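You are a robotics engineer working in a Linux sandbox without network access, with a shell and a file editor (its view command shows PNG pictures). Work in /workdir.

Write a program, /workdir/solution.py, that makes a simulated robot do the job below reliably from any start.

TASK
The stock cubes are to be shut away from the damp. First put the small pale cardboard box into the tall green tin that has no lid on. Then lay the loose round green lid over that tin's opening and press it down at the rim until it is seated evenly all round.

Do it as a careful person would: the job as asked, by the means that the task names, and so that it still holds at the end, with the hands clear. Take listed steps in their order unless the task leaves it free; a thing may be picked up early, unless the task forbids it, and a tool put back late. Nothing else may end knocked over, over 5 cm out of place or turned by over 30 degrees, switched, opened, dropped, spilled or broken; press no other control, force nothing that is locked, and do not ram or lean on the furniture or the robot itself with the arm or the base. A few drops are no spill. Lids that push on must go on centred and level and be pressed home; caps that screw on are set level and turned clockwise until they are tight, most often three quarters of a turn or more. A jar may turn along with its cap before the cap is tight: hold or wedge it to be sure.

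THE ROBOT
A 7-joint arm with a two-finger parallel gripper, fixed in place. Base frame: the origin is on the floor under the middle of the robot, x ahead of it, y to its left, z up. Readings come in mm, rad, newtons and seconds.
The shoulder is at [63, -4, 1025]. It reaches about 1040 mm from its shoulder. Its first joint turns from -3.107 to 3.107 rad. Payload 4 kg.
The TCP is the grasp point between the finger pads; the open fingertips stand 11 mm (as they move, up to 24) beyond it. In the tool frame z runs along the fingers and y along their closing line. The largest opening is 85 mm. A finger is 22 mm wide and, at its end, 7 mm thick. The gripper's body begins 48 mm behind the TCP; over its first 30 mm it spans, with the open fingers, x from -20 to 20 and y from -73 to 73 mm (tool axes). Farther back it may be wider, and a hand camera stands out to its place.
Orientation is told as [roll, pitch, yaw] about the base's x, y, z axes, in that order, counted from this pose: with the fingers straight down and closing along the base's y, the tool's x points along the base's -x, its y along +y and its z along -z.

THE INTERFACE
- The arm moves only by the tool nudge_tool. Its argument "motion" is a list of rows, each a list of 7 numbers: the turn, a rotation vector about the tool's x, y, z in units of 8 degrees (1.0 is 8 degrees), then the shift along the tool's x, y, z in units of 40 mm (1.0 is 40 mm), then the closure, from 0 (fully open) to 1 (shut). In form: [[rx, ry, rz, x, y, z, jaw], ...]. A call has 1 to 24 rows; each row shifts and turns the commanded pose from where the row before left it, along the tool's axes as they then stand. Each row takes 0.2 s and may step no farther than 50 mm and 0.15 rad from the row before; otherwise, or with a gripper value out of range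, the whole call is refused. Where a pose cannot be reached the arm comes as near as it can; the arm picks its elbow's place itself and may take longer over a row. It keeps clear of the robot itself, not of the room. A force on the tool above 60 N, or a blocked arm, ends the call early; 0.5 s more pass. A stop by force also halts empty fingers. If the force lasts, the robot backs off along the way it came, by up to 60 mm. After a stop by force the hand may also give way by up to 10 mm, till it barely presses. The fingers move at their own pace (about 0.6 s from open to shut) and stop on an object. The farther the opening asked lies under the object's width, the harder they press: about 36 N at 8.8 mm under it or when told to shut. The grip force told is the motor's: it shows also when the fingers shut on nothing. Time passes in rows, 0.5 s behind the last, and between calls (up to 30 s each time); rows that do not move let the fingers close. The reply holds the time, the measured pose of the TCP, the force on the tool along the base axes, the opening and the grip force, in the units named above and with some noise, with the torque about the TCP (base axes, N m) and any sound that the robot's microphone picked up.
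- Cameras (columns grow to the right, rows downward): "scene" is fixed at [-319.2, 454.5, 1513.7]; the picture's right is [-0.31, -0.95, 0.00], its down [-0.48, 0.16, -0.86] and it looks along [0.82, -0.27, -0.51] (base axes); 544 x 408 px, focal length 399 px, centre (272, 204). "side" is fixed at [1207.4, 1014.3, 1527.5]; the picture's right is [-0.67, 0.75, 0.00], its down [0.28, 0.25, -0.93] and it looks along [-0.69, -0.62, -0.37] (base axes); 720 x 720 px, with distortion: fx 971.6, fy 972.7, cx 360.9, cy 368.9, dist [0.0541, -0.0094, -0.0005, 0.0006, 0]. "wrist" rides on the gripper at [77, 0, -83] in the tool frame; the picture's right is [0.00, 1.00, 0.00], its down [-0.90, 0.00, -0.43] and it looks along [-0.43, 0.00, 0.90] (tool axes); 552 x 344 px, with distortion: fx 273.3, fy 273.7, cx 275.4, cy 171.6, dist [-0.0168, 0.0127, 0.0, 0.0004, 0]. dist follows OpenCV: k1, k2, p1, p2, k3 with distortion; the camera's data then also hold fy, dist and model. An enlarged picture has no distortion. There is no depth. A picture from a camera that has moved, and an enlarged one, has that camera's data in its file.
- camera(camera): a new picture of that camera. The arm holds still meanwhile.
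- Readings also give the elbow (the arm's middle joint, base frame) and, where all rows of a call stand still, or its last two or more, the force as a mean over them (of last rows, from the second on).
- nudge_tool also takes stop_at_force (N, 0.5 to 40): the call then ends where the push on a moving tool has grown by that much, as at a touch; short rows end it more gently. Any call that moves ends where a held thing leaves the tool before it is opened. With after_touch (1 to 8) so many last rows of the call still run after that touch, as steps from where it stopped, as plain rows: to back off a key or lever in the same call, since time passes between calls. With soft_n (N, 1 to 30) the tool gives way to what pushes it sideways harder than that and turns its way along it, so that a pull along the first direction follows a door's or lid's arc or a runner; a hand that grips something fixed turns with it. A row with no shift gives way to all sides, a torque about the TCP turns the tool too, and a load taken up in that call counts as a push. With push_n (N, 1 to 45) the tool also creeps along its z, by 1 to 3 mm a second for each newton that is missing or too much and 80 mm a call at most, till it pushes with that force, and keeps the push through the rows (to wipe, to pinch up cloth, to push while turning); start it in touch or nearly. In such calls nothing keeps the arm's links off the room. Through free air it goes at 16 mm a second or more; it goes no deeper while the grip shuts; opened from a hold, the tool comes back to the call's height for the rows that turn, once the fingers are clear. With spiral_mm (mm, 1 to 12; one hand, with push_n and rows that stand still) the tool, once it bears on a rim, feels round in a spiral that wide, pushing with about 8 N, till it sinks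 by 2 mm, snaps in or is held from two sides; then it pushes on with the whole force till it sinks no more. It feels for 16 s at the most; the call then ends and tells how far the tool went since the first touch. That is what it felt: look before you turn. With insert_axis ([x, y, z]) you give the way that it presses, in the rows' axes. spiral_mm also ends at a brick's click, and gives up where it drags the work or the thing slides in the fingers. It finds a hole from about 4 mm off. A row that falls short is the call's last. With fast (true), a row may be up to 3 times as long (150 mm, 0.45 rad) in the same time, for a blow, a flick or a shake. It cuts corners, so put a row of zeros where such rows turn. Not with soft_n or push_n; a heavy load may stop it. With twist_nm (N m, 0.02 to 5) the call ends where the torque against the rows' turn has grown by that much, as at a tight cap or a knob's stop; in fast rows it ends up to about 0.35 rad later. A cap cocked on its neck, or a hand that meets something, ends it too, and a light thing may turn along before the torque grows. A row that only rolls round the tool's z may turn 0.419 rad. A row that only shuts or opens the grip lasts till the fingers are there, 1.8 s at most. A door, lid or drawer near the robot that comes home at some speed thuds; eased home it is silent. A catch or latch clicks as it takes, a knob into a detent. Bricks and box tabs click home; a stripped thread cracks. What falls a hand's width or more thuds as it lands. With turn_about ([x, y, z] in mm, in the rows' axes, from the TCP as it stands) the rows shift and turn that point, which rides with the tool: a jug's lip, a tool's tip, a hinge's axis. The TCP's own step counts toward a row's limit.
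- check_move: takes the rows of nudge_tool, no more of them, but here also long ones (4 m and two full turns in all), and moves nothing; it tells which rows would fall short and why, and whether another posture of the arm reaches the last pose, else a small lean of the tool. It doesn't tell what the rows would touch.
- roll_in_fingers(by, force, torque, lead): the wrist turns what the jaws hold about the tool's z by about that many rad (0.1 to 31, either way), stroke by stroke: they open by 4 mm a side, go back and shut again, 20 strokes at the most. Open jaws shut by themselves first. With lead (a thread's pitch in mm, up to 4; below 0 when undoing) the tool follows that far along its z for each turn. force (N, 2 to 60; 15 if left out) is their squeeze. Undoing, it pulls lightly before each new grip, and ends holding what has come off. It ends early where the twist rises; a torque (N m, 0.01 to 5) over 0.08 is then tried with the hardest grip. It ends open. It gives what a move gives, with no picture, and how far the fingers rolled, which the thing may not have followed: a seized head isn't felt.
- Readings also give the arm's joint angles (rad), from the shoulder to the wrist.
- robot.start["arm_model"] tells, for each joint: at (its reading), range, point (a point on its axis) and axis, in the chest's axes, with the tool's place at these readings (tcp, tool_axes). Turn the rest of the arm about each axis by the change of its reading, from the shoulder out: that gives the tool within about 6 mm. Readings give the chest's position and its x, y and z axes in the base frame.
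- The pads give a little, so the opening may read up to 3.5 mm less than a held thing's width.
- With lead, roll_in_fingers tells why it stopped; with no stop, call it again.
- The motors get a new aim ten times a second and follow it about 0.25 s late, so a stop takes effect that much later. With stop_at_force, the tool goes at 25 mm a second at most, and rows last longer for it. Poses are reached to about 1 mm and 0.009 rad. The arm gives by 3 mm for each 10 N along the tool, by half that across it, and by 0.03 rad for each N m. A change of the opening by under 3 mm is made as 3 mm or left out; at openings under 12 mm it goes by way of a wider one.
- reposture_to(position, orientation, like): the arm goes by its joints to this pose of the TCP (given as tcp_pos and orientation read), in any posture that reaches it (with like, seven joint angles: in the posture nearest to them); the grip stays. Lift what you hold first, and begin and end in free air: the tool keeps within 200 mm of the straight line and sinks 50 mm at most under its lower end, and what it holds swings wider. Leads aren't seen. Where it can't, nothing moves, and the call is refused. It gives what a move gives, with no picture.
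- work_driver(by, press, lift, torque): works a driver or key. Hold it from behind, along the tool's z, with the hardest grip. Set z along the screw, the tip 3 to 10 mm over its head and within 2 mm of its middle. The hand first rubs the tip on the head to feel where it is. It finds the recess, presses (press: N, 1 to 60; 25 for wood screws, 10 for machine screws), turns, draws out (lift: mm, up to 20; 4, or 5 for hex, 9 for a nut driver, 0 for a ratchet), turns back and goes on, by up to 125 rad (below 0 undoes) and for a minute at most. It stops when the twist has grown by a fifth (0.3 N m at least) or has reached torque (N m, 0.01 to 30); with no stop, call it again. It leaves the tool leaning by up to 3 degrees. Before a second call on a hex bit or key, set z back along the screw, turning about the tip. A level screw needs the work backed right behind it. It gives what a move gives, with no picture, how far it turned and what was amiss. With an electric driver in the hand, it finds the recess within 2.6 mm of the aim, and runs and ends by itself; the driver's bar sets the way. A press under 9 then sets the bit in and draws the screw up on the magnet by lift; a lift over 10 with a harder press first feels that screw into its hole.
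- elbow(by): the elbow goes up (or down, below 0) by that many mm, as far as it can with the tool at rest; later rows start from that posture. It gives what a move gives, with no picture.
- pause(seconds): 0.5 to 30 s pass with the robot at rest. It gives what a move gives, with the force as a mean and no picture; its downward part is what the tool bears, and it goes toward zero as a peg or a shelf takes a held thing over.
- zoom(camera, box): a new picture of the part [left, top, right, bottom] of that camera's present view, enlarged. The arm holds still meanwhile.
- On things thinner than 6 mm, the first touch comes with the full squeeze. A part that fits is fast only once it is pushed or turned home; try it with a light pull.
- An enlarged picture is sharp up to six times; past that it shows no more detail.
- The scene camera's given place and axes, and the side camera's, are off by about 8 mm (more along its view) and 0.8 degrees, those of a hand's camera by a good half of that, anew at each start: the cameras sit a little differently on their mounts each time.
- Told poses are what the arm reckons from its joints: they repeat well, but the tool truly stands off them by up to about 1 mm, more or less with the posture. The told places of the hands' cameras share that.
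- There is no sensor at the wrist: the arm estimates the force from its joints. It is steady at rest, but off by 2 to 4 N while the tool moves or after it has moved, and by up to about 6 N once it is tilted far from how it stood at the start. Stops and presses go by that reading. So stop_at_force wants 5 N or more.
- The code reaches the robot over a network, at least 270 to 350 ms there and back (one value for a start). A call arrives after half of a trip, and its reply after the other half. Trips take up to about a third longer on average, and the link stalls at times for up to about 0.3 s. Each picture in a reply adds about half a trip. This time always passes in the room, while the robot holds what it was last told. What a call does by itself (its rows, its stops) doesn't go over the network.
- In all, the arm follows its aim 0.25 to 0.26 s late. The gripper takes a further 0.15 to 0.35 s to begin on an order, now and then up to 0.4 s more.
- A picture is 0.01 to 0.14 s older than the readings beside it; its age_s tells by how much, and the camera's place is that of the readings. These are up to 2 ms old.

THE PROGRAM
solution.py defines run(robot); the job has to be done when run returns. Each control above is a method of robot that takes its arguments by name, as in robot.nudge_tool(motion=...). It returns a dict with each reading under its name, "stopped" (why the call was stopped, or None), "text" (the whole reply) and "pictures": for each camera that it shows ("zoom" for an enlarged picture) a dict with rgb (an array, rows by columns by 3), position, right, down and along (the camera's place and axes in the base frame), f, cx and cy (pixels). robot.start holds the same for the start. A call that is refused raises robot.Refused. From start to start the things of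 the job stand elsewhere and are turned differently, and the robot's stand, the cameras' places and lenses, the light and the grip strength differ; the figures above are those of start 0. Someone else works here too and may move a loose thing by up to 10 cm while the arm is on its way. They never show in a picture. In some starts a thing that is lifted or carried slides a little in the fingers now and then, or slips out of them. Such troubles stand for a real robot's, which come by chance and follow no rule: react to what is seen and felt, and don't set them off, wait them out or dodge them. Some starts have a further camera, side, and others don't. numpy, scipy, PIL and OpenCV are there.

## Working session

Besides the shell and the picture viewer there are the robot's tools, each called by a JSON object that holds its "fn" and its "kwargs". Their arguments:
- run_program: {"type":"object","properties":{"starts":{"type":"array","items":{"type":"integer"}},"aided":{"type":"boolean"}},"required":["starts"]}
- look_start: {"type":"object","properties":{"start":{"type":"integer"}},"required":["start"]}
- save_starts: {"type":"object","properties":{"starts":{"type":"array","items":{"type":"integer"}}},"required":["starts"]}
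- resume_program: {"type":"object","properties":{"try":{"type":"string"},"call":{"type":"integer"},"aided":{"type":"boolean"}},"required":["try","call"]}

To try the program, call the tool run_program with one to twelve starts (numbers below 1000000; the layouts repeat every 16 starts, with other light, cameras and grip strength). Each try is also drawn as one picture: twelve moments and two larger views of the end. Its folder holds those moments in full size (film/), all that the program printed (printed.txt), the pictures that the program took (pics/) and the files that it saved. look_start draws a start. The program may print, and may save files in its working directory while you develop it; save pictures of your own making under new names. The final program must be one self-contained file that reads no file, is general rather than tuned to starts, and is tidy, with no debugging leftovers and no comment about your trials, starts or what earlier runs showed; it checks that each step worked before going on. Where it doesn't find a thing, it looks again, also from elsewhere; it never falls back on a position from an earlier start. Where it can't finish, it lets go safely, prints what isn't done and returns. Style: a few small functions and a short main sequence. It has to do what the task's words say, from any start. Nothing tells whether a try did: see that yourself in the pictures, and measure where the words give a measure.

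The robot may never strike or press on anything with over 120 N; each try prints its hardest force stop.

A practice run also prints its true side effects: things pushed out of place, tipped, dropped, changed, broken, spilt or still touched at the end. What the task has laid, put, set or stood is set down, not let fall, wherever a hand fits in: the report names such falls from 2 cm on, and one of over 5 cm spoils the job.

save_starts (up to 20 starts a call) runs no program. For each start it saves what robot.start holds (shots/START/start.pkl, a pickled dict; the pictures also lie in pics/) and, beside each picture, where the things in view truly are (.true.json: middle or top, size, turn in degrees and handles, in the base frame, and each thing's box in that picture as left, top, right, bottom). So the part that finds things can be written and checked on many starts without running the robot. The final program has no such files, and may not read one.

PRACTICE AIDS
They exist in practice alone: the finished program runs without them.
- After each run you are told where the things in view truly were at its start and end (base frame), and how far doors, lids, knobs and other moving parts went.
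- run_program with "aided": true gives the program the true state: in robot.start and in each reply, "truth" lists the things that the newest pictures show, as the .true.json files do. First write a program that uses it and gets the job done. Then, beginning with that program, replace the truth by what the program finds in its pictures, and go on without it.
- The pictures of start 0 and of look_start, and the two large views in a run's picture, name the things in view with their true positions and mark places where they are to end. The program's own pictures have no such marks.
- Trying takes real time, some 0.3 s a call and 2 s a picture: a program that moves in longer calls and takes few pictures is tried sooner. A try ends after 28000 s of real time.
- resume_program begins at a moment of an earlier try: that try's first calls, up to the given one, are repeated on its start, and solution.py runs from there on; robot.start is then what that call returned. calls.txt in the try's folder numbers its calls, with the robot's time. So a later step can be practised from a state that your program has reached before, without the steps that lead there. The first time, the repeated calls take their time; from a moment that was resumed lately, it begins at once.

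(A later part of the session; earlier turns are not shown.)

View /workdir/m_scene0.png

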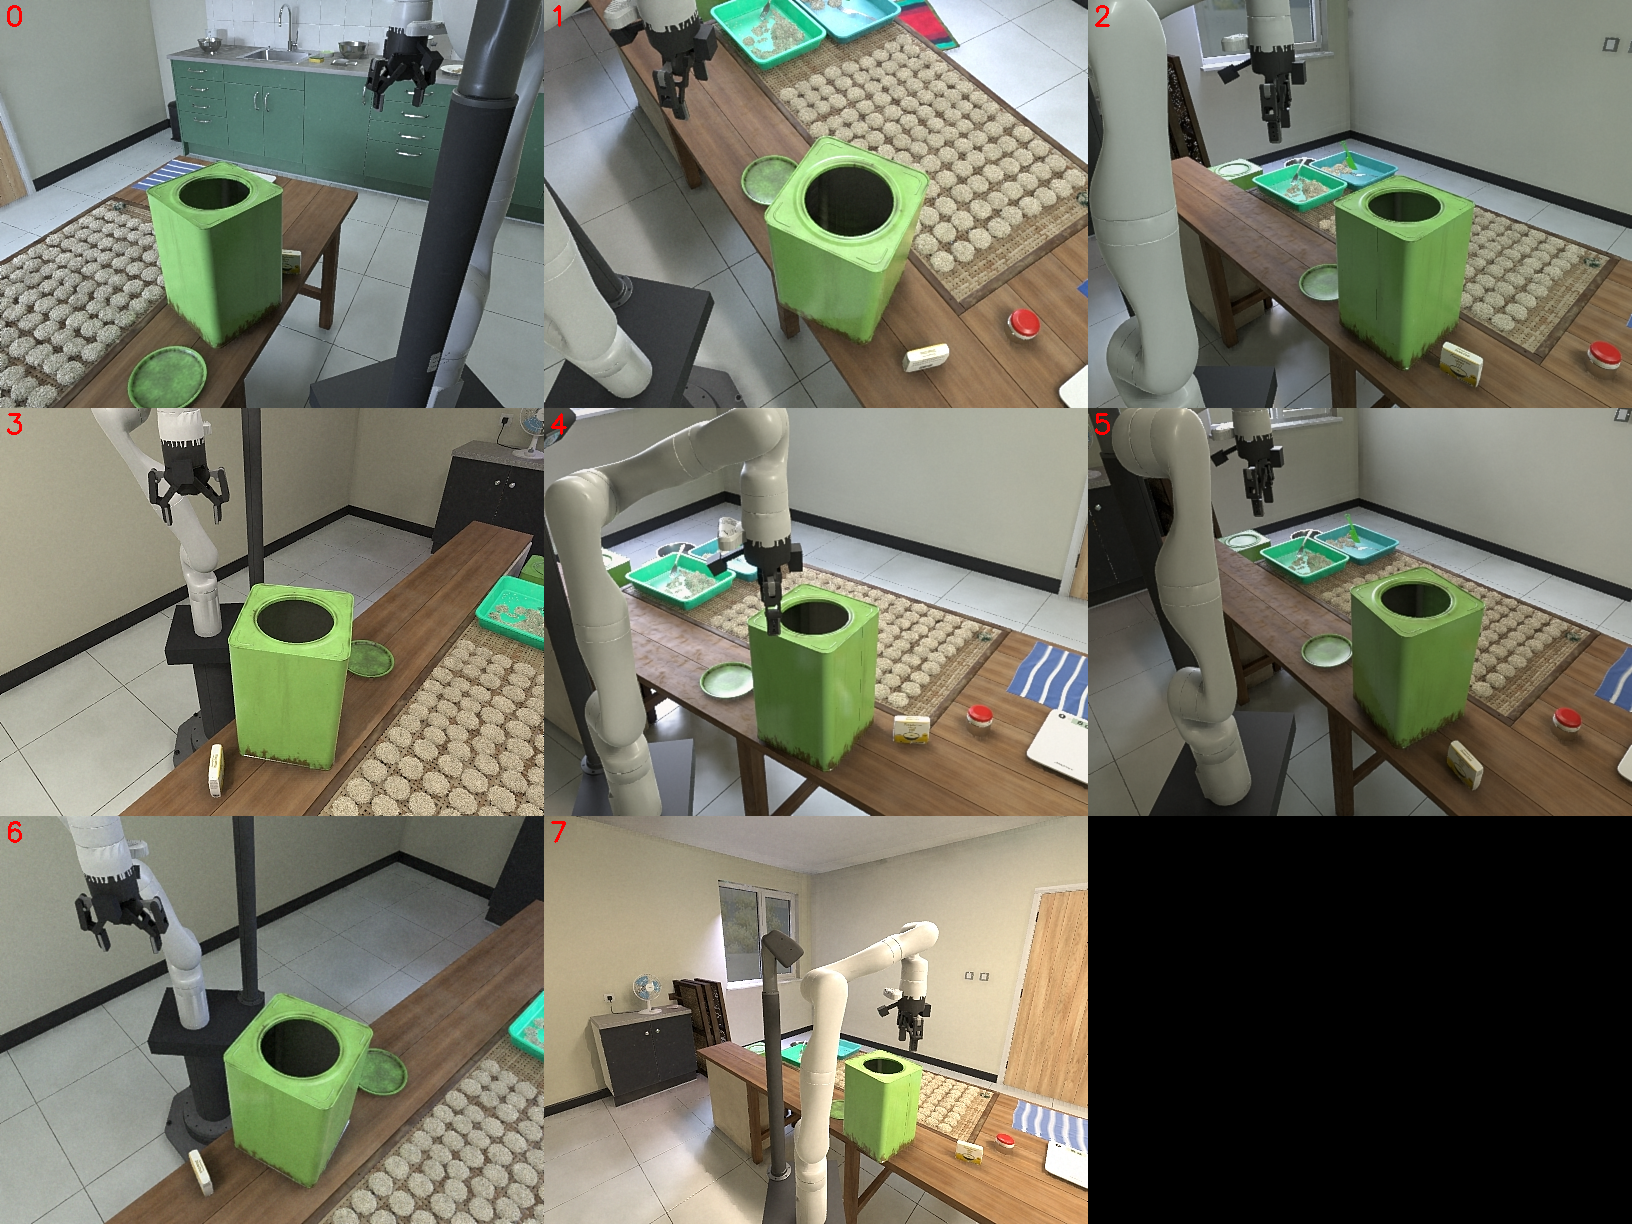

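View /workdir/m_scene1.png

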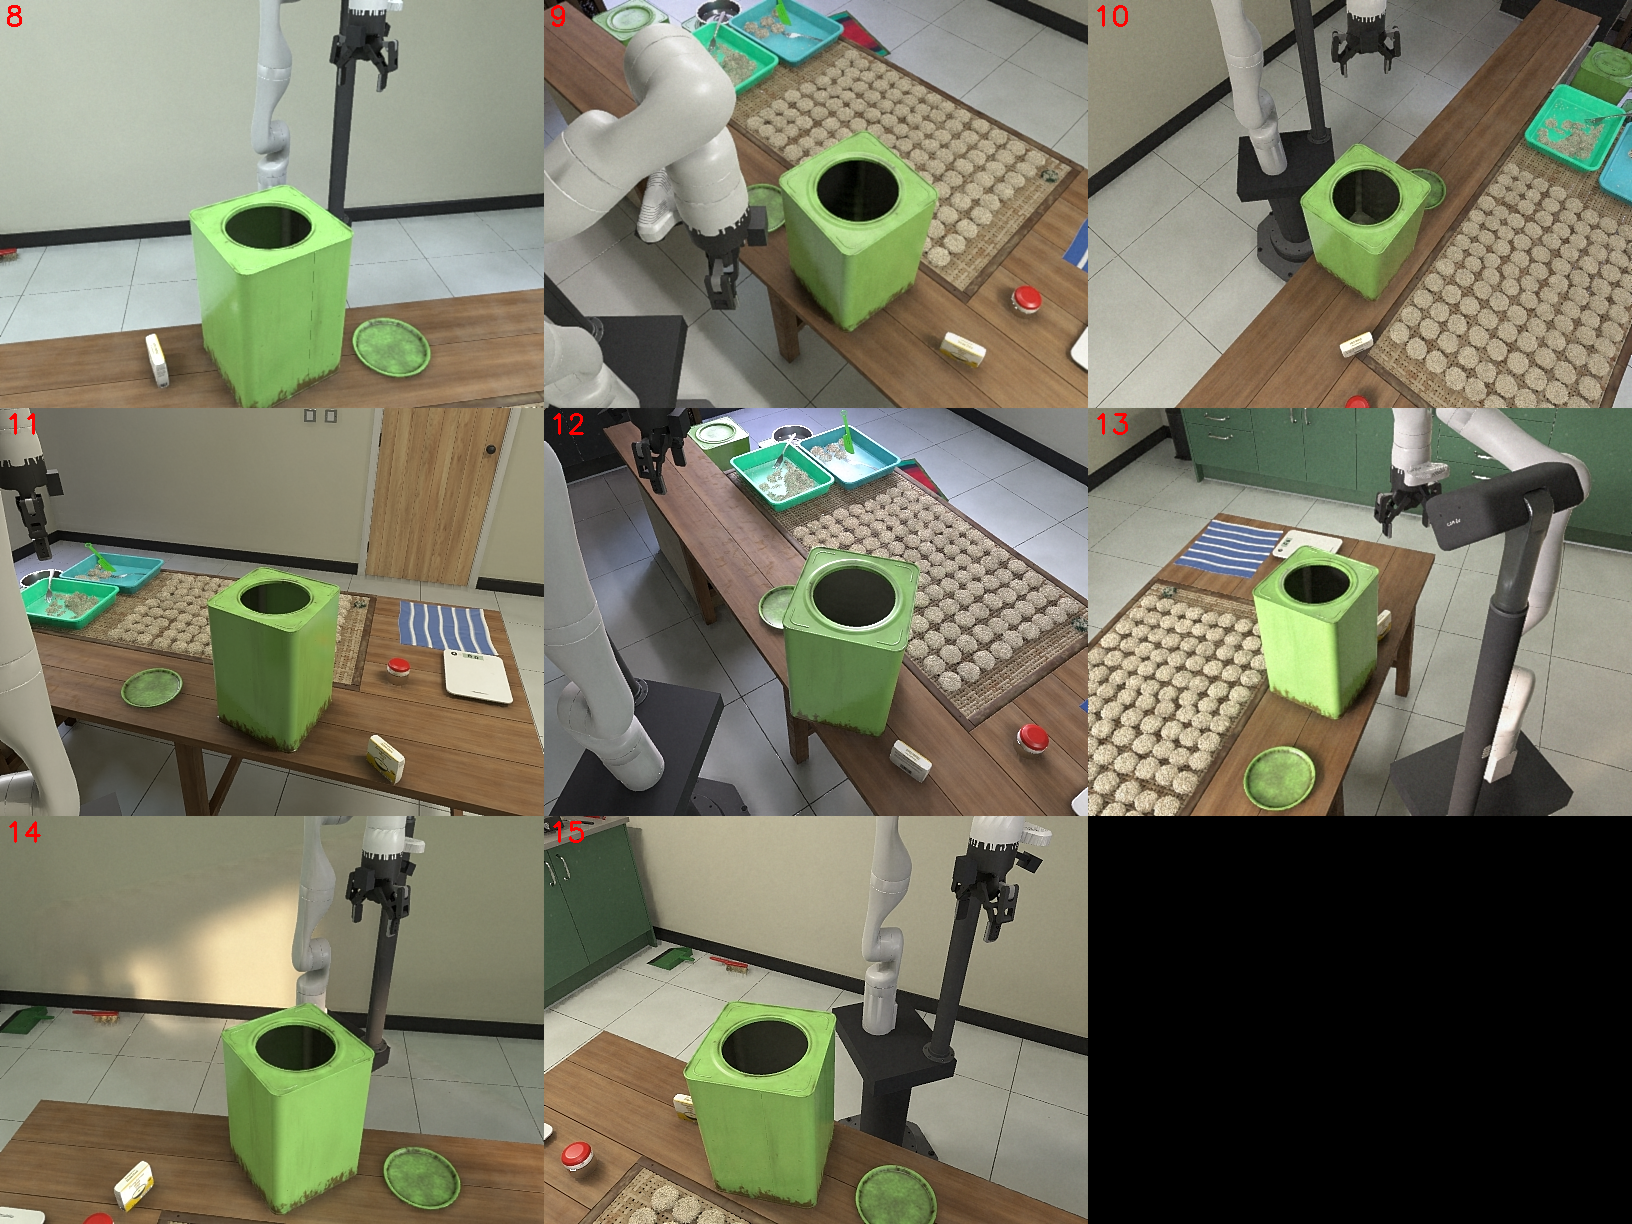

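View /workdir/m_wrist0.png

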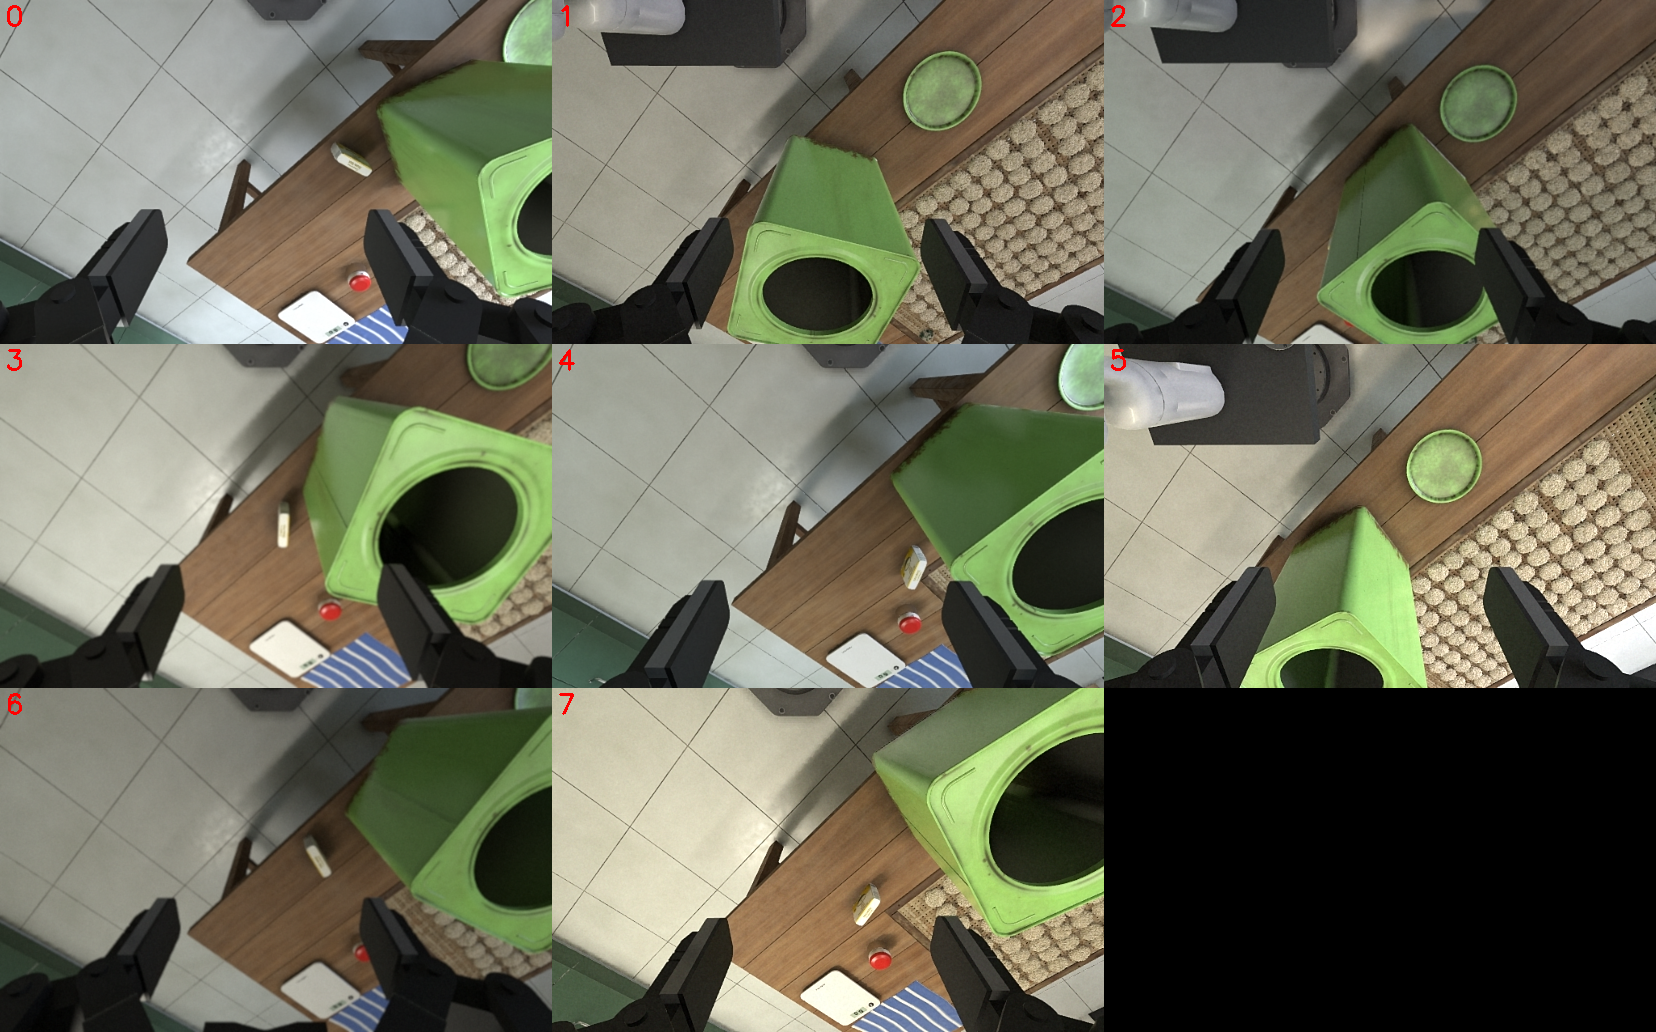

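View /workdir/m_side0.png

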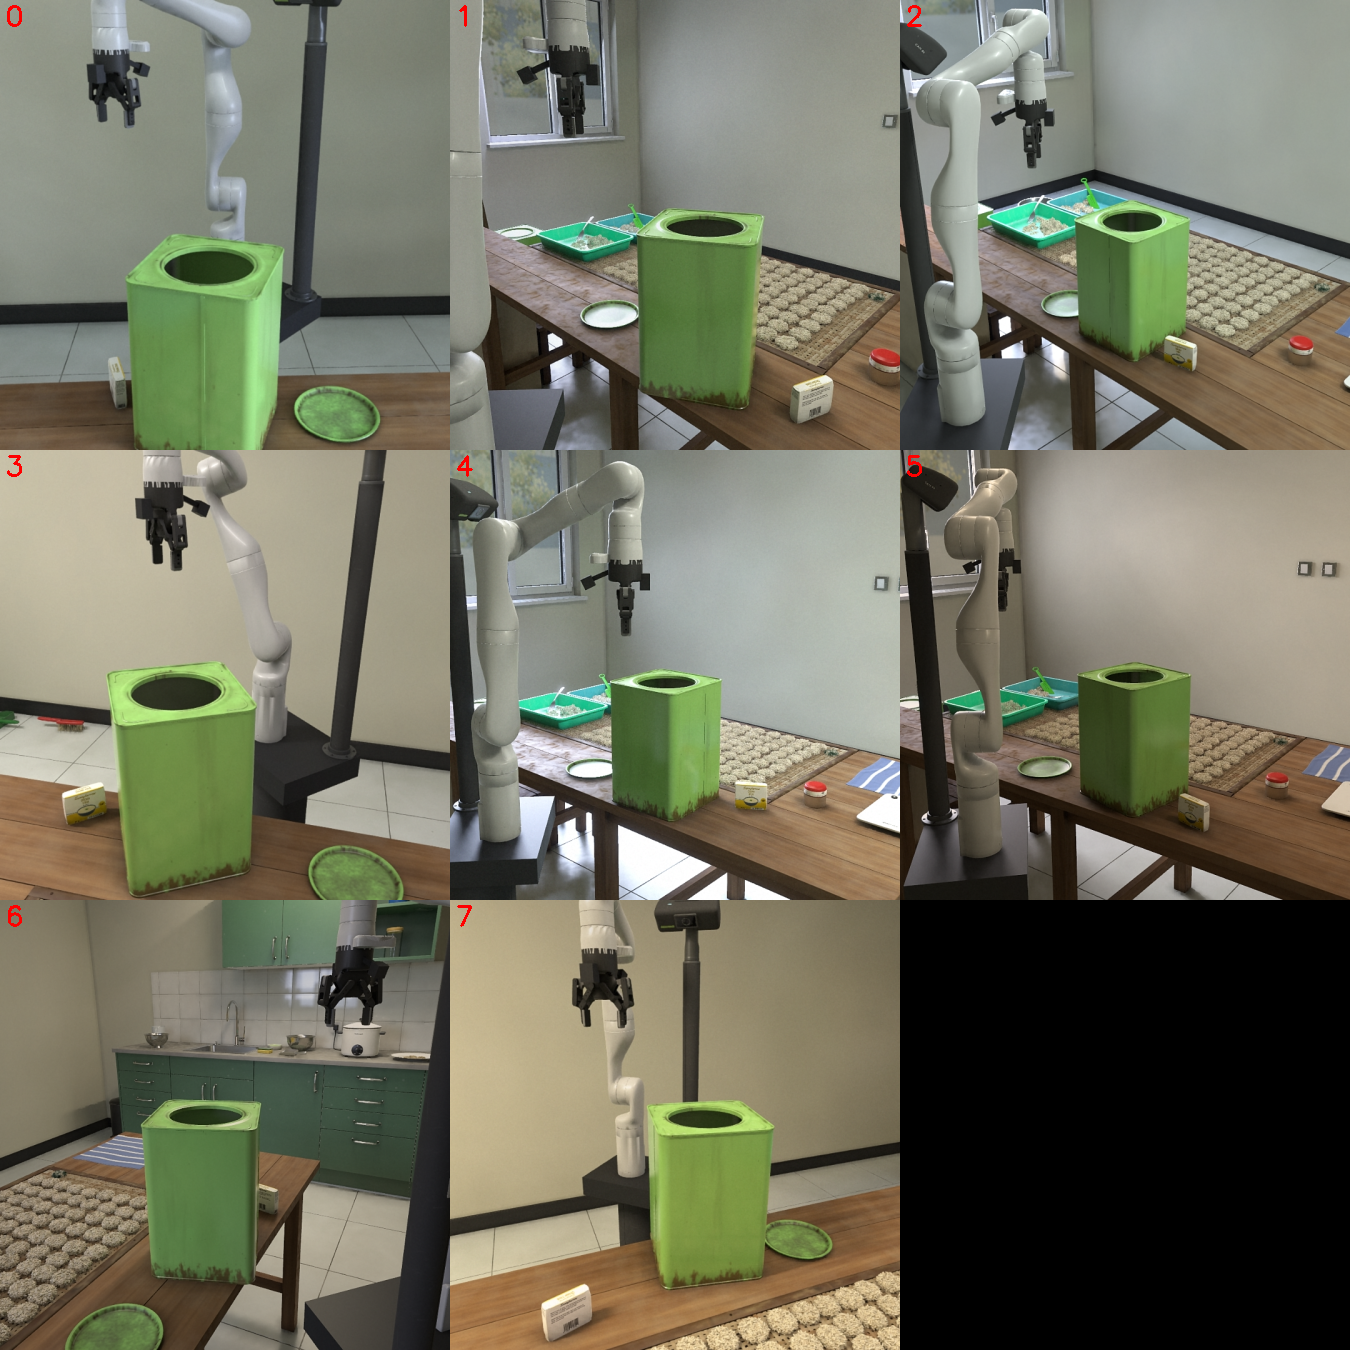

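{"fn": "look_start", "kwargs": {"start": 1}}

```text
time: 0.0
tcp_pos: [195.4, 321.5, 1259.0]
orientation: [0.0, 0.0, 0.0]
force: [0.0, 0.0, 0.0]
torque: [0.0, 0.0, 0.0]
finger_gap: 85.3
grip_force: 0.1
joint angles: [1.271, 0.143, 0.133, 1.011, -0.021, 1.988, 1.995]
elbow: [83.0, 56.9, 1441.1]
chest position: [-0.2, 0.0, 1024.8]
chest axes: [[1.0, 0.0, 0.0], [0.0, 1.0, 0.0], [0.0, 0.0, 1.0]]
pictures: runs/002_start1/pics/000_scene.png, runs/002_start1/pics/000_wrist.png, runs/002_start1/pics/000_side.png
```

```bash
cd /workdir; mkdir -p dev; cat > dev/base.py <<'EOF'
import numpy as np, cv2, pickle
from scipy.spatial.transform import Rotation as Rot
DOWN = np.diag([-1.0, 1.0, -1.0])
def rot(yaw, pitch=0, roll=0):
    return Rot.from_euler('xyz', [roll, pitch, yaw]).as_matrix() @ DOWN
class Arm:
    def __init__(s, robot):
        s.r = robot; s.last = robot.start; s.jaw = 0.0; s.n = 0
    @property
    def p(s): return np.array(s.last['tcp_pos'], float)
    @property
    def R(s): return Rot.from_euler('xyz', s.last['orientation']).as_matrix() @ DOWN
    def rows(s, p, R, step=40, turn=0.13, p0=None, R0=None):
        p0 = s.p if p0 is None else p0; R0 = s.R if R0 is None else R0
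        w = Rot.from_matrix(R0.T @ R).as_rotvec(); d = np.array(p, float) - p0
        n = max(1, int(np.ceil(max(np.linalg.norm(d) / step, np.linalg.norm(w) / turn))))
        out = []
        for i in range(n):
            Ri = R0 @ Rot.from_rotvec(w * i / n).as_matrix()
            out.append([*np.degrees(w / n) / 8, *(Ri.T @ d / n / 40), s.jaw])
        return [[float(x) for x in r] for r in out]
    def send(s, rows, **kw):
        for i in range(0, len(rows), 24):
            s.last = s.r.nudge_tool(motion=rows[i:i + 24], **kw)
            if s.last['stopped']: break
        return s.last
    def go(s, p, R=None, step=40, turn=0.13, **kw):
        R = s.R if R is None else R
        s.send(s.rows(p, R, step, turn), **kw)
        l = s.last
        print('go', np.round(p, 1), '->', l['tcp_pos'], l['orientation'], 'F', l['force'], 'T', l['torque'], 'gap', l['finger_gap'], l['grip_force'], l['stopped'], 'J', l['joint angles'], 't', l['time'])
        return l
    def grip(s, gap, n=4):
        s.jaw = float(np.clip(1 - gap / 85, 0, 1))
        l = s.send([[0, 0, 0, 0, 0, 0, s.jaw]] * n)
        print('grip', gap, l['finger_gap'], l['grip_force'], l['tcp_pos'], 'F', l['force'])
        return l
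    def keep(s, name, pic):
        pic = dict(pic); pic['tcp'] = s.p; pic['R'] = s.R
        pickle.dump(pic, open(f'{name}.pkl', 'wb'))
        cv2.imwrite(f'{name}.png', pic['rgb'][:, :, ::-1])
        return pic
    def snap(s, name, cam='wrist'):
        r = s.r.camera(camera=cam)
        return s.keep(name, r['pictures'][cam])
    def zoom(s, name, cam, P, half):
        c = s.r.start['pictures'][cam]
        u = project(c, P)[0]; h = half * c['f'] / ((np.array(P) - c['position']) @ c['along'])
        H, W = c['rgb'].shape[:2]
        box = [int(max(0, u[0] - h)), int(max(0, u[1] - h)), int(min(W, u[0] + h)), int(min(H, u[1] + h))]
        r = s.r.zoom(camera=cam, box=box)
        return s.keep(name, r['pictures']['zoom'])
def project(c, P):
    d = np.atleast_2d(np.array(P, float)) - c['position']
    z = d @ c['along']; x = d @ c['right'] / z; y = d @ c['down'] / z
    k1, k2, p1, p2, k3 = c.get('dist', np.zeros(5))
    r2 = x * x + y * y; k = 1 + k1 * r2 + k2 * r2 ** 2 + k3 * r2 ** 3
    xd = x * k + 2 * p1 * x * y + p2 * (r2 + 2 * x * x); yd = y * k + p1 * (r2 + 2 * y * y) + 2 * p2 * x * y
    return np.c_[c['cx'] + c['f'] * xd, c['cy'] + c.get('fy', c['f']) * yd]
def ray(c, uv):
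    uv = np.atleast_2d(np.array(uv, float))
    K = np.array([[c['f'], 0, c['cx']], [0, c.get('fy', c['f']), c['cy']], [0, 0, 1]])
    n = cv2.undistortPoints(uv[:, None], K, np.array(c.get('dist', np.zeros(5)), float))[:, 0]
    return n[:, :1] * c['right'] + n[:, 1:] * c['down'] + c['along']
def onz(c, uv, z):
    r = ray(c, uv); return c['position'] + r * ((z - c['position'][2]) / r[:, 2:])
def truth(robot, name):
    return [t for t in robot.start['truth'] if name in t['name']][0]
EOF
cat > dev/e1.py <<'EOF'
def run(robot):
    a = Arm(robot)
    print(robot.start['truth'])
    print([m for m in dir(robot) if not m.startswith('_')])
    tin = np.array(truth(robot, 'tin')['centre'])
    a.zoom('tin_side', 'side', [*tin[:2], 1068], 150)
    side = robot.start['pictures']['side']
    # hand in front of the side camera at its height
    az = np.arctan2(side['along'][1], side['along'][0])
    P = np.array([tin[0], tin[1], 1160.])
    a.go(P + [0, 0, 80], rot(0))
    r = a.last; print(r['text']); print(list(r['pictures']))
    a.snap('w_tin0')
    yaw = (az + np.pi / 2 + np.pi / 2) % np.pi - np.pi / 2
    print('az', az, 'yaw', yaw)
    a.go(P, rot(yaw))
    a.snap('w_tin1')
    a.grip(24)
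    a.zoom('hand_a', 'side', P + [0, 0, 140], 190)
    y2 = yaw + (np.pi / 2 if yaw < 0 else -np.pi / 2)
    a.go(P, rot(y2))
    a.zoom('hand_b', 'side', P + [0, 0, 140], 190)
    a.grip(85)
    a.zoom('hand_c', 'side', P + [0, 0, 140], 190)
EOF
cat dev/base.py dev/e1.py > solution.py
```

```text
(no output)
```

{"fn": "run_program", "kwargs": {"starts": [12], "aided": true}}

```text
start 12: the program ran to its end; ended at 18 s after 11 calls; force stops 0; side effects: none; picture: runs/003_start12/film.png
truly, at the start (base frame, mm): stock cube box middle [631.0, 129.0, 756.0], turned 152.0 degrees; stained cracker tin middle [462.0, 310.0, 894.0], turned 86.0 degrees
truly, at the end (base frame, mm): stock cube box middle [631.0, 129.0, 756.0], turned 152.0 degrees; stained cracker tin middle [462.0, 310.0, 894.0], turned 86.0 degrees
[{'name': 'stock cube box', 'centre': [631.0, 129.0, 756.0], 'size': [88.0, 24.0, 72.0], 'yaw': 152.0, 'tilt': 0, 'foot_top_z': [720.0, 792.0]}, {'name': 'stained cracker tin', 'centre': [462.0, 310.0, 894.0], 'size': [235.0, 235.0, 348.0], 'yaw': 86.0, 'tilt': 0, 'foot_top_z': [720.0, 1068.0]}]
['Refused', 'start']
go [ 462.  310. 1240.] -> [390.0, 319.6, 1243.7] [0.01, -0.007, 0.0] F [-0.2, 1.6, 2.0] T [-0.25, -0.04, -0.09] gap 85.3 0.1 None J [0.798, 0.435, 0.082, 0.651, -0.042, 2.046, 2.398] t 3.4
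time: 3.4
tcp_pos: [390.0, 319.6, 1243.7]
orientation: [0.01, -0.007, 0.0]
force: [-0.2, 1.6, 2.0]
torque: [-0.25, -0.04, -0.09]
finger_gap: 85.3
grip_force: 0.1
joint angles: [0.798, 0.435, 0.082, 0.651, -0.042, 2.046, 2.398]
elbow: [188.1, 123.0, 1406.0]
out of reach, approached as far as the arm can: row 9 (row 9: joint 6 at its end (1 is at the shoulder); short by 36.0 mm and 0.017 rad)
joints allow a turn about the tool's z of: [5.411, -0.698]
chest position: [0.2, -0.1, 1024.8]
chest axes: [[1.0, 0.0, 0.0], [0.0, 1.0, 0.0], [0.0, 0.0, 1.0]]
[]
az -3.0990065221681595 yaw -1.528210195373263
go [ 462.  310. 1160.] -> [462.2, 309.5, 1159.7] [0.0, -0.004, -1.529] F [0.0, 0.0, 0.9] T [0.06, 0.06, -0.01] gap 85.3 0.1 None J [0.826, 0.508, 0.375, 0.836, -0.182, 1.826, 1.072] t 7.2
grip 24 23.9 0.1 [462.2, 309.7, 1160.7] F [0.1, 0.7, 0.4]
go [ 462.  310. 1160.] -> [462.3, 309.6, 1159.6] [0.002, 0.0, 0.046] F [0.9, 1.4, 0.5] T [-0.04, 0.16, -0.01] gap 23.9 0.2 None J [0.677, 0.501, 0.056, 0.829, -0.03, 1.812, 2.552] t 14.5
grip 85 84.8 0.1 [462.2, 309.8, 1159.5] F [0.9, 1.5, 0.5]
```

```bash
cd /workdir; ls runs/003_start12 runs/003_start12/*/; cat runs/003_start12/calls.txt | cut -c1-200; python3 -c "
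import cv2,numpy as np,glob
d=glob.glob('runs/003_start12/**/hand_a.png',recursive=True)[0][:-10]
ims=[cv2.imread(d+n+'.png') for n in ('hand_a','hand_b','hand_c')]
print([i.shape for i in ims])
cv2.imwrite('m.png',np.hstack([cv2.resize(i,(int(i.shape[1]*640/i.shape[0]),640)) for i in ims]))
ims=[cv2.imread(d+n+'.png') for n in ('tin_side','w_tin0','w_tin1')]
cv2.imwrite('m2.png',np.hstack([cv2.resize(ims[0],(688,688)),np.vstack(ims[1:])]))
"
```

```text
runs/003_start12:
calls.txt
film
film.png
hand_a.pkl
hand_a.png
hand_b.pkl
hand_b.png
hand_c.pkl
hand_c.png
pics
printed.txt
solution.py
tin_side.pkl
tin_side.png
w_tin0.pkl
w_tin0.png
w_tin1.pkl
w_tin1.png

runs/003_start12/film/:
00_0s.png
01_0s.png
02_7s.png
03_7s.png
04_7s.png
05_7s.png
06_14s.png
07_14s.png
08_14s.png
09_14s.png
10_18s.png
11_18s.png

runs/003_start12/pics/:
000_scene.json
000_scene.png
000_side.json
000_side.png
000_wrist.json
000_wrist.png
001_zoom.json
001_zoom.png
003_wrist.json
003_wrist.png
006_wrist.json
006_wrist.png
008_zoom.json
008_zoom.png
011_zoom.json
011_zoom.png
013_zoom.json
013_zoom.png
1 0.3 s zoom
2 3.4 s nudge_tool
3 3.8 s camera
4 7.2 s nudge_tool
5 7.7 s camera
6 10.3 s nudge_tool
7 10.7 s zoom
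8 14.5 s nudge_tool
9 14.9 s zoom
10 17.6 s nudge_tool
11 17.9 s zoom
[(720, 720, 3), (720, 720, 3), (720, 720, 3)]
```

View /workdir/m.png

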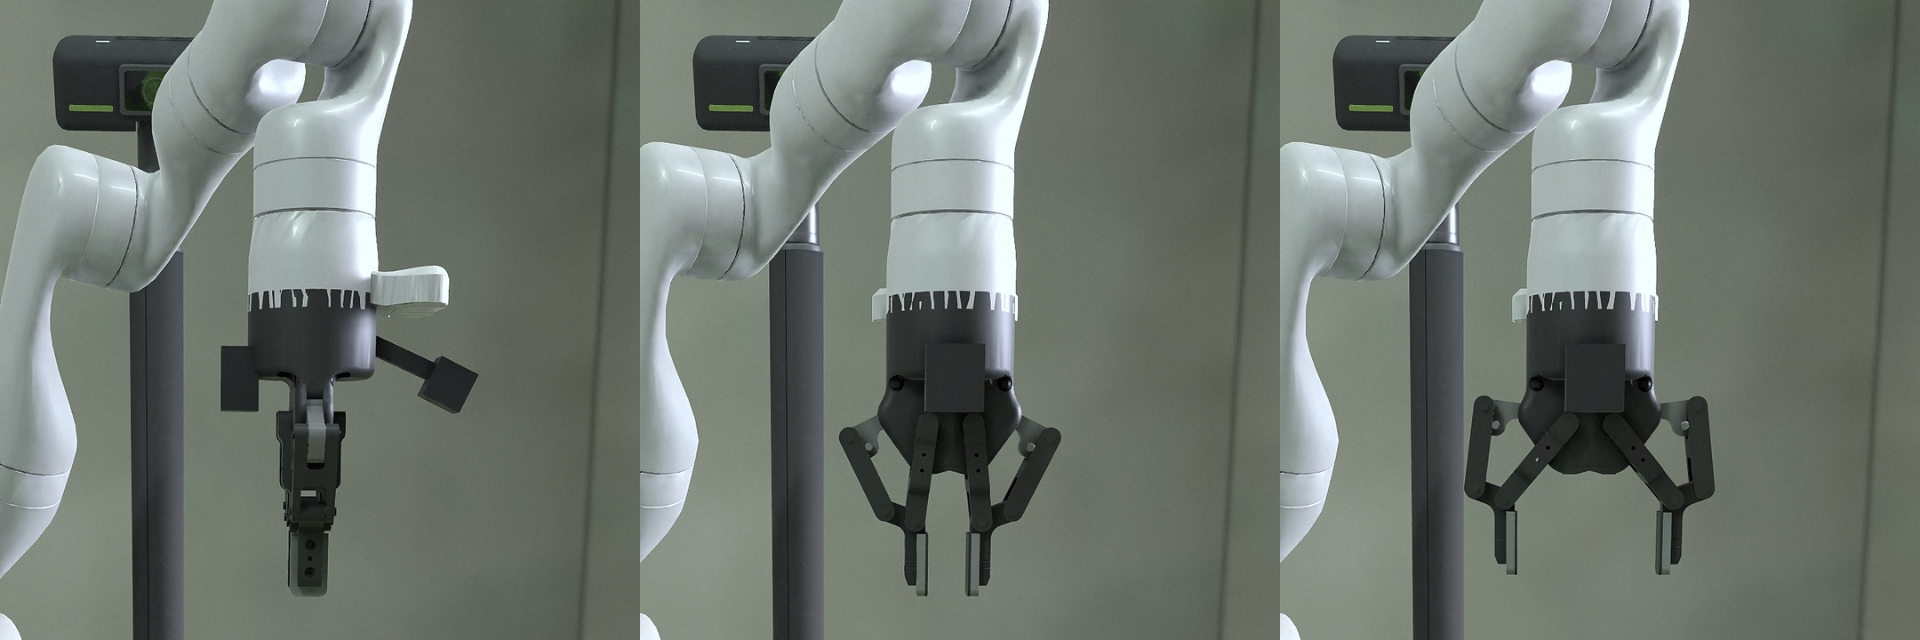

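View /workdir/m2.png

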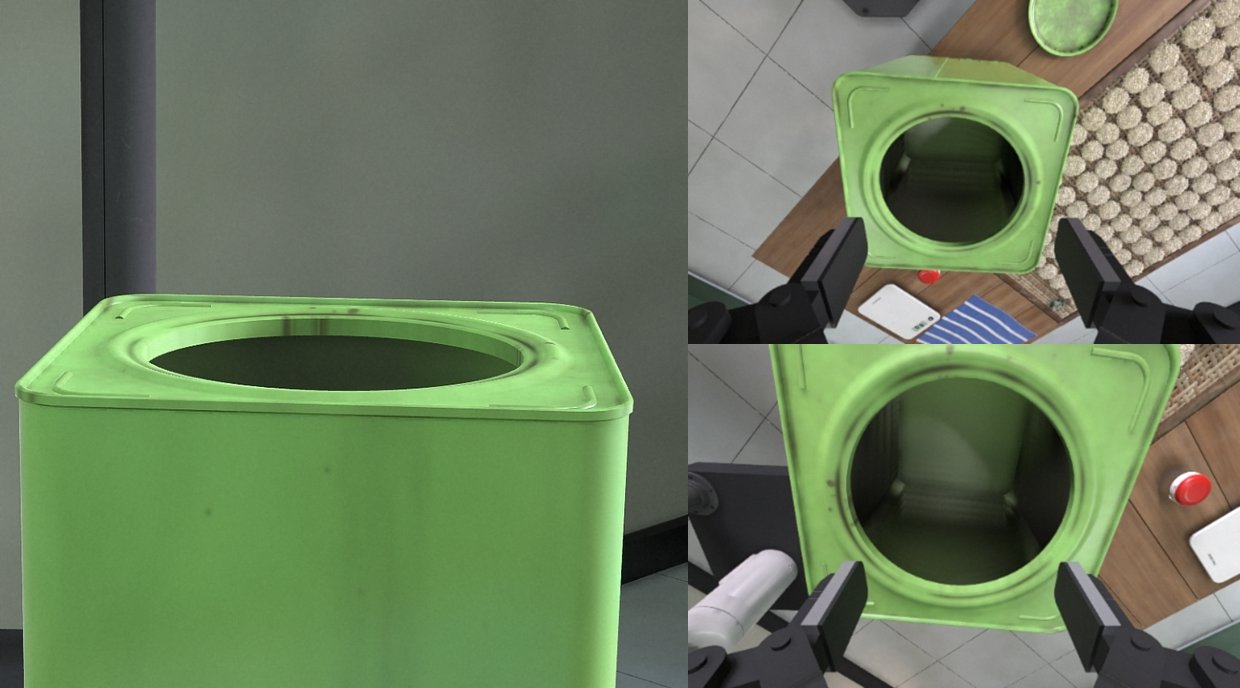

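```bash
cd /workdir; cat > dev/m1.py <<'EOF'
import sys; sys.path.insert(0,'dev')
from base import *
d='runs/003_start12/'
for n in ('w_tin0','w_tin1'):
    c=pickle.load(open(d+n+'.pkl','rb'))
    g=c['rgb'][:,:,1].astype(float)
    u=project(c,[462,310,1060])[0]
    m=(g<135).astype(np.uint8)
    k,l=cv2.connectedComponents(m); mm=(l==l[int(u[1]),int(u[0])]).astype(np.uint8)
    ct=max(cv2.findContours(mm,cv2.RETR_EXTERNAL,cv2.CHAIN_APPROX_NONE)[0],key=len)[:,0].astype(float)
    for z in (1056,1060,1064,1068):
        P=onz(c,ct,z)[:,:2]; A=np.c_[2*P,np.ones(len(P))]; s=np.linalg.lstsq(A,(P**2).sum(1),rcond=None)[0]; r=np.sqrt(s[2]+s[0]**2+s[1]**2)
        print(n,z,s[:2],r,np.std(np.linalg.norm(P-s[:2],axis=1)))
out=[]
for n,ax in (('hand_a',0),('hand_b',1)):
    c=pickle.load(open(d+n+'.pkl','rb'))
    s=2.5
    xs=np.arange(-130,130,1/s); zs=np.arange(-260,40,1/s)
    X,Z=np.meshgrid(xs,zs)
    P=c['tcp']+X.reshape(-1,1)*c['R'][:,ax]+Z.reshape(-1,1)*c['R'][:,2]
    uv=project(c,P).reshape(*X.shape,2).astype(np.float32)
    im=cv2.remap(c['rgb'][:,:,::-1],uv[...,0],uv[...,1],cv2.INTER_LINEAR)
    im=(255*(im/255.)**0.6).astype(np.uint8)
    for x in range(-120,130,20):
        cv2.line(im,(int((x+130)*s),0),(int((x+130)*s),2000),(0,255,255),1); cv2.putText(im,str(x),(int((x+130)*s)+2,12),0,0.4,(0,0,255),1)
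    for z in range(-240,40,20):
        cv2.line(im,(0,int((z+260)*s)),(2000,int((z+260)*s)),(0,255,255),1); cv2.putText(im,str(z),(0,int((z+260)*s)-2),0,0.4,(0,0,255),1)
    out.append(im)
cv2.imwrite('m.png',np.hstack(out))
EOF
python3 dev/m1.py
```

```text
w_tin0 1056 [463.44655676 310.12303562] 81.2732460058603 1.4229058232160479
w_tin0 1060 [461.20040834 310.25765875] 80.06785859754415 1.4018022885742827
w_tin0 1064 [458.95425993 310.39228187] 78.86247118922593 1.3806987539325204
w_tin0 1068 [456.70811152 310.526905  ] 77.65708378090726 1.3595952192907528
w_tin1 1056 [455.35010254 310.54377028] 82.70338495042019 3.6706738858516084
w_tin1 1060 [455.40467498 312.18863341] 80.9333820622333 3.5921147871710657
w_tin1 1064 [455.45924743 313.83349654] 79.16337917404923 3.51355568849052
w_tin1 1068 [455.51381987 315.47835967] 77.39337628586374 3.4349965898099786
```

View /workdir/m.png

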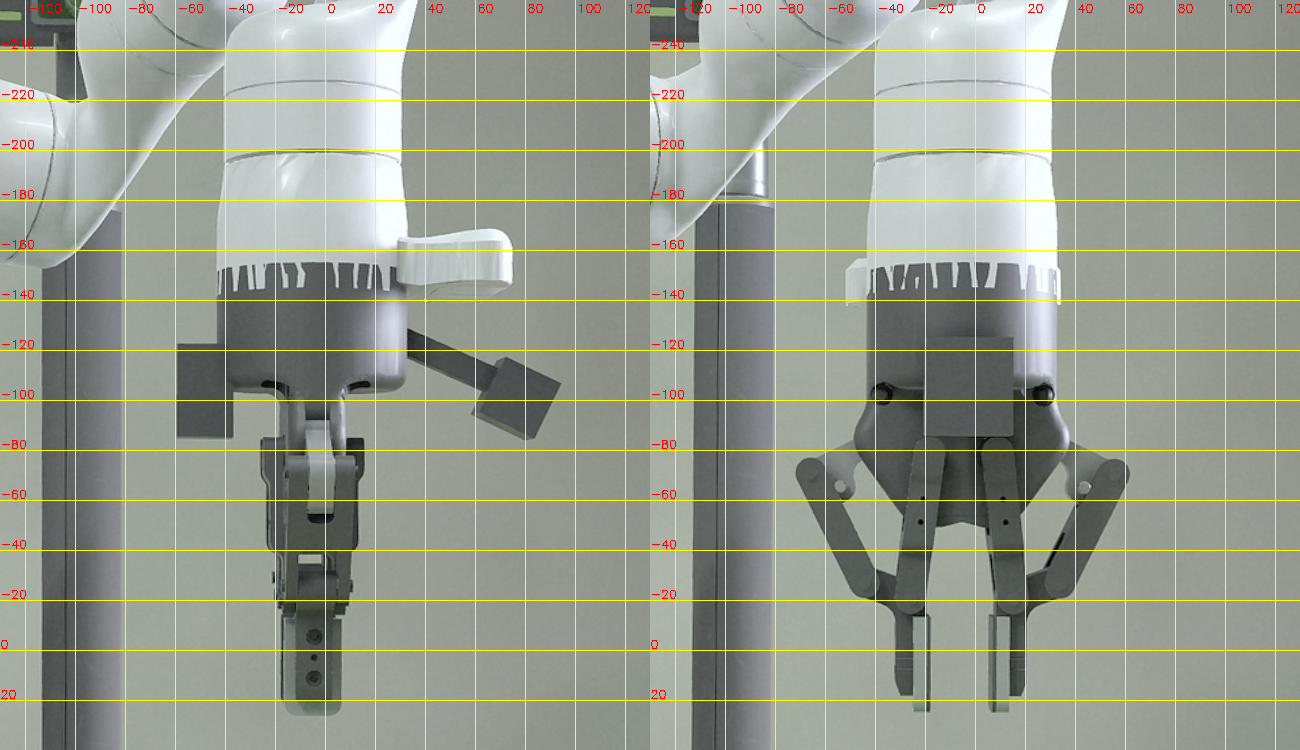

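```bash
cd /workdir; python3 - <<'EOF'
import sys; sys.path.insert(0,'dev')
from base import *
import json
for i in range(16):
    s=pickle.load(open(f'shots/{i}/start.pkl','rb'))
    tin=[t for t in json.load(open(f'shots/{i}/pics/000_scene.true.json'))['things'] if 'tin' in t['name']][0]
    res=[]
    for cam in ('wrist','scene','side'):
        c=s['pictures'][cam]
        X,Y=np.meshgrid(np.arange(-100,700,2.),np.arange(200,900,2.))
        uv=project(c,np.c_[X.ravel(),Y.ravel(),np.full(X.size,728)]).reshape(*X.shape,2).astype(np.float32)
        im=cv2.remap(c['rgb'].astype(np.float32),uv[...,0],uv[...,1],cv2.INTER_LINEAR)
        g=((im[...,1]>im[...,0]*1.05)&(im[...,1]>im[...,2]*1.15)).astype(np.float32)
        r=np.hypot(*np.mgrid[-50:51,-50:51])*2
        k=(r<78)/np.sum(r<78)-((r>84)&(r<98))/np.sum((r>84)&(r<98))
        sc=cv2.filter2D(g,-1,k); j=np.argmax(sc)
        res.append((X.ravel()[j],Y.ravel()[j],round(float(sc.max()),2)))
    b=max(res,key=lambda r:r[2]); d=np.array(b[:2])-tin['centre'][:2]; y=np.radians(tin['yaw'])
    print(i,[tuple(map(float,r)) for r in res],'dist',round(np.linalg.norm(d)),'in tin axes',np.round([d@[np.cos(y),np.sin(y)],d@[-np.sin(y),np.cos(y)]]))
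EOF
cat > dev/e2.py <<'EOF'
def zoomw(a, name, P, half):
    c = a.snap('tmp')
    u = project(c, P)[0]; h = half * c['f'] / ((np.array(P) - c['position']) @ c['along'])
    H, W = c['rgb'].shape[:2]
    box = [int(max(0, u[0] - h)), int(max(0, u[1] - h)), int(min(W, u[0] + h)), int(min(H, u[1] + h))]
    return a.keep(name, a.r.zoom(camera='wrist', box=box)['pictures']['zoom'])
def run(robot):
    a = Arm(robot)
    tin = np.array(truth(robot, 'tin')['centre']); b = truth(robot, 'box'); box = np.array(b['centre'])
    lid = np.array([LX, LY, 728.])
    a.zoom('lid_side', 'side', lid, 100)
    a.zoom('lid_scene', 'scene', lid, 100)
    R = rot(np.radians(LYAW))
    a.go([*lid[:2], 1150], R); a.snap('w_lid0')
    a.go([*lid[:2], 900], R); a.snap('w_lid1')
    a.go([*lid[:2], 800], R); a.snap('w_lid2')
    zoomw(a, 'z_lid2', lid, 95)
    a.go([*lid[:2], 1150], R)
    yaw = np.radians(b['yaw']); 
    if np.array([np.cos(yaw), np.sin(yaw)]) @ (box - tin)[:2] > 0: yaw += np.pi
    yaw = (yaw + np.pi / 2) % (2 * np.pi) - np.pi / 2
    a.go([*tin[:2], 1150], rot(yaw / 2 + np.radians(LYAW) / 2))
    R = rot(yaw)
    a.go([*box[:2], 1150], R); a.snap('w_box0')
    a.go([*box[:2], 880], R); a.snap('w_box1')
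    a.grip(50)
    a.go([*box[:2], 790], R, stop_at_force=15)
    a.grip(18); a.snap('w_box2')
    a.go([*box[:2], 1180], R); a.snap('w_box3')
    a.go([*tin[:2], 1170], R); a.snap('w_box4')
    a.go([*tin[:2], 1060], R); a.snap('w_box5')
    a.go([*tin[:2], 995], R, stop_at_force=10); a.snap('w_box6')
    a.zoom('in_side', 'side', [*tin[:2], 1068], 150)
    print(a.grip(34)['text'])
    a.go([*tin[:2], 1150], R); a.snap('w_box7')
EOF

```

```text
0 [(306.0, 454.0, 0.37), (300.0, 494.0, 0.8), (296.0, 502.0, 0.73)] dist 246 in tin axes [-226.  -95.]
1 [(220.0, 570.0, 0.91), (214.0, 570.0, 0.59), (380.0, 292.0, 0.34)] dist 355 in tin axes [-301.  187.]
2 [(262.0, 532.0, 0.82), (240.0, 538.0, 0.48), (458.0, 352.0, 0.44)] dist 243 in tin axes [241.  29.]
3 [(244.0, 502.0, 0.55), (242.0, 510.0, 0.65), (206.0, 484.0, 0.8)] dist 342 in tin axes [ 300. -165.]
4 [(260.0, 470.0, 0.32), (696.0, 898.0, 0.62), (572.0, 298.0, 0.3)] dist 701 in tin axes [-640. -286.]
5 [(218.0, 500.0, 0.81), (228.0, 540.0, 0.75), (222.0, 468.0, 0.59)] dist 332 in tin axes [-321.  -84.]
6 [(308.0, 502.0, 0.39), (236.0, 560.0, 0.61), (226.0, 562.0, 0.76)] dist 308 in tin axes [ 284. -118.]
7 [(270.0, 590.0, 0.45), (214.0, 570.0, 0.46), (214.0, 574.0, 0.62)] dist 252 in tin axes [  11. -252.]
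8 [(324.0, 528.0, 0.66), (316.0, 534.0, 0.66), (322.0, 512.0, 0.76)] dist 260 in tin axes [-240.   99.]
9 [(326.0, 544.0, 0.81), (628.0, 750.0, 0.41), (560.0, 282.0, 0.36)] dist 322 in tin axes [-314.  -68.]
10 [(212.0, 504.0, 0.79), (212.0, 512.0, 0.58), (196.0, 532.0, 0.62)] dist 317 in tin axes [ 11. 317.]
11 [(326.0, 528.0, 0.89), (324.0, 544.0, 0.75), (340.0, 528.0, 0.8)] dist 357 in tin axes [-338. -115.]
12 [(254.0, 530.0, 0.87), (574.0, 768.0, 0.57), (254.0, 538.0, 0.52)] dist 303 in tin axes [205. 223.]
13 [(262.0, 460.0, 0.79), (240.0, 466.0, 0.88), (256.0, 426.0, 0.84)] dist 347 in tin axes [-337.  -86.]
14 [(222.0, 568.0, 0.79), (226.0, 586.0, 0.97), (452.0, 316.0, 0.4)] dist 307 in tin axes [215. 220.]
15 [(248.0, 542.0, 0.82), (250.0, 532.0, 0.85), (252.0, 530.0, 0.55)] dist 287 in tin axes [-282.   52.]
```

```bash
cd /workdir; (cat dev/base.py; echo "LX,LY,LYAW=254,530,20"; cat dev/e2.py) > solution.py
cat > dev/mont.py <<'EOF'
import sys,cv2,numpy as np
d,cols,w=sys.argv[1],int(sys.argv[2]),int(sys.argv[3])
ims=[]
for n in sys.argv[4:]:
    im=cv2.imread(f'{d}/{n}.png' if not n.endswith('.png') else n)
    if im is None: continue
    im=cv2.resize(im,(w,int(im.shape[0]*w/im.shape[1])),interpolation=cv2.INTER_AREA); cv2.putText(im,n[-28:],(3,14),0,0.5,(0,0,255),1); ims.append(im)
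rows=[]
for i in range(0,len(ims),cols):
    r=ims[i:i+cols]; h=max(x.shape[0] for x in r)
    row=np.zeros((h,w*cols,3),np.uint8)
    for j,x in enumerate(r): row[:x.shape[0],j*w:(j+1)*w]=x
    rows.append(row)
cv2.imwrite('m.png',np.vstack(rows))
EOF
```

```text
(no output)
```

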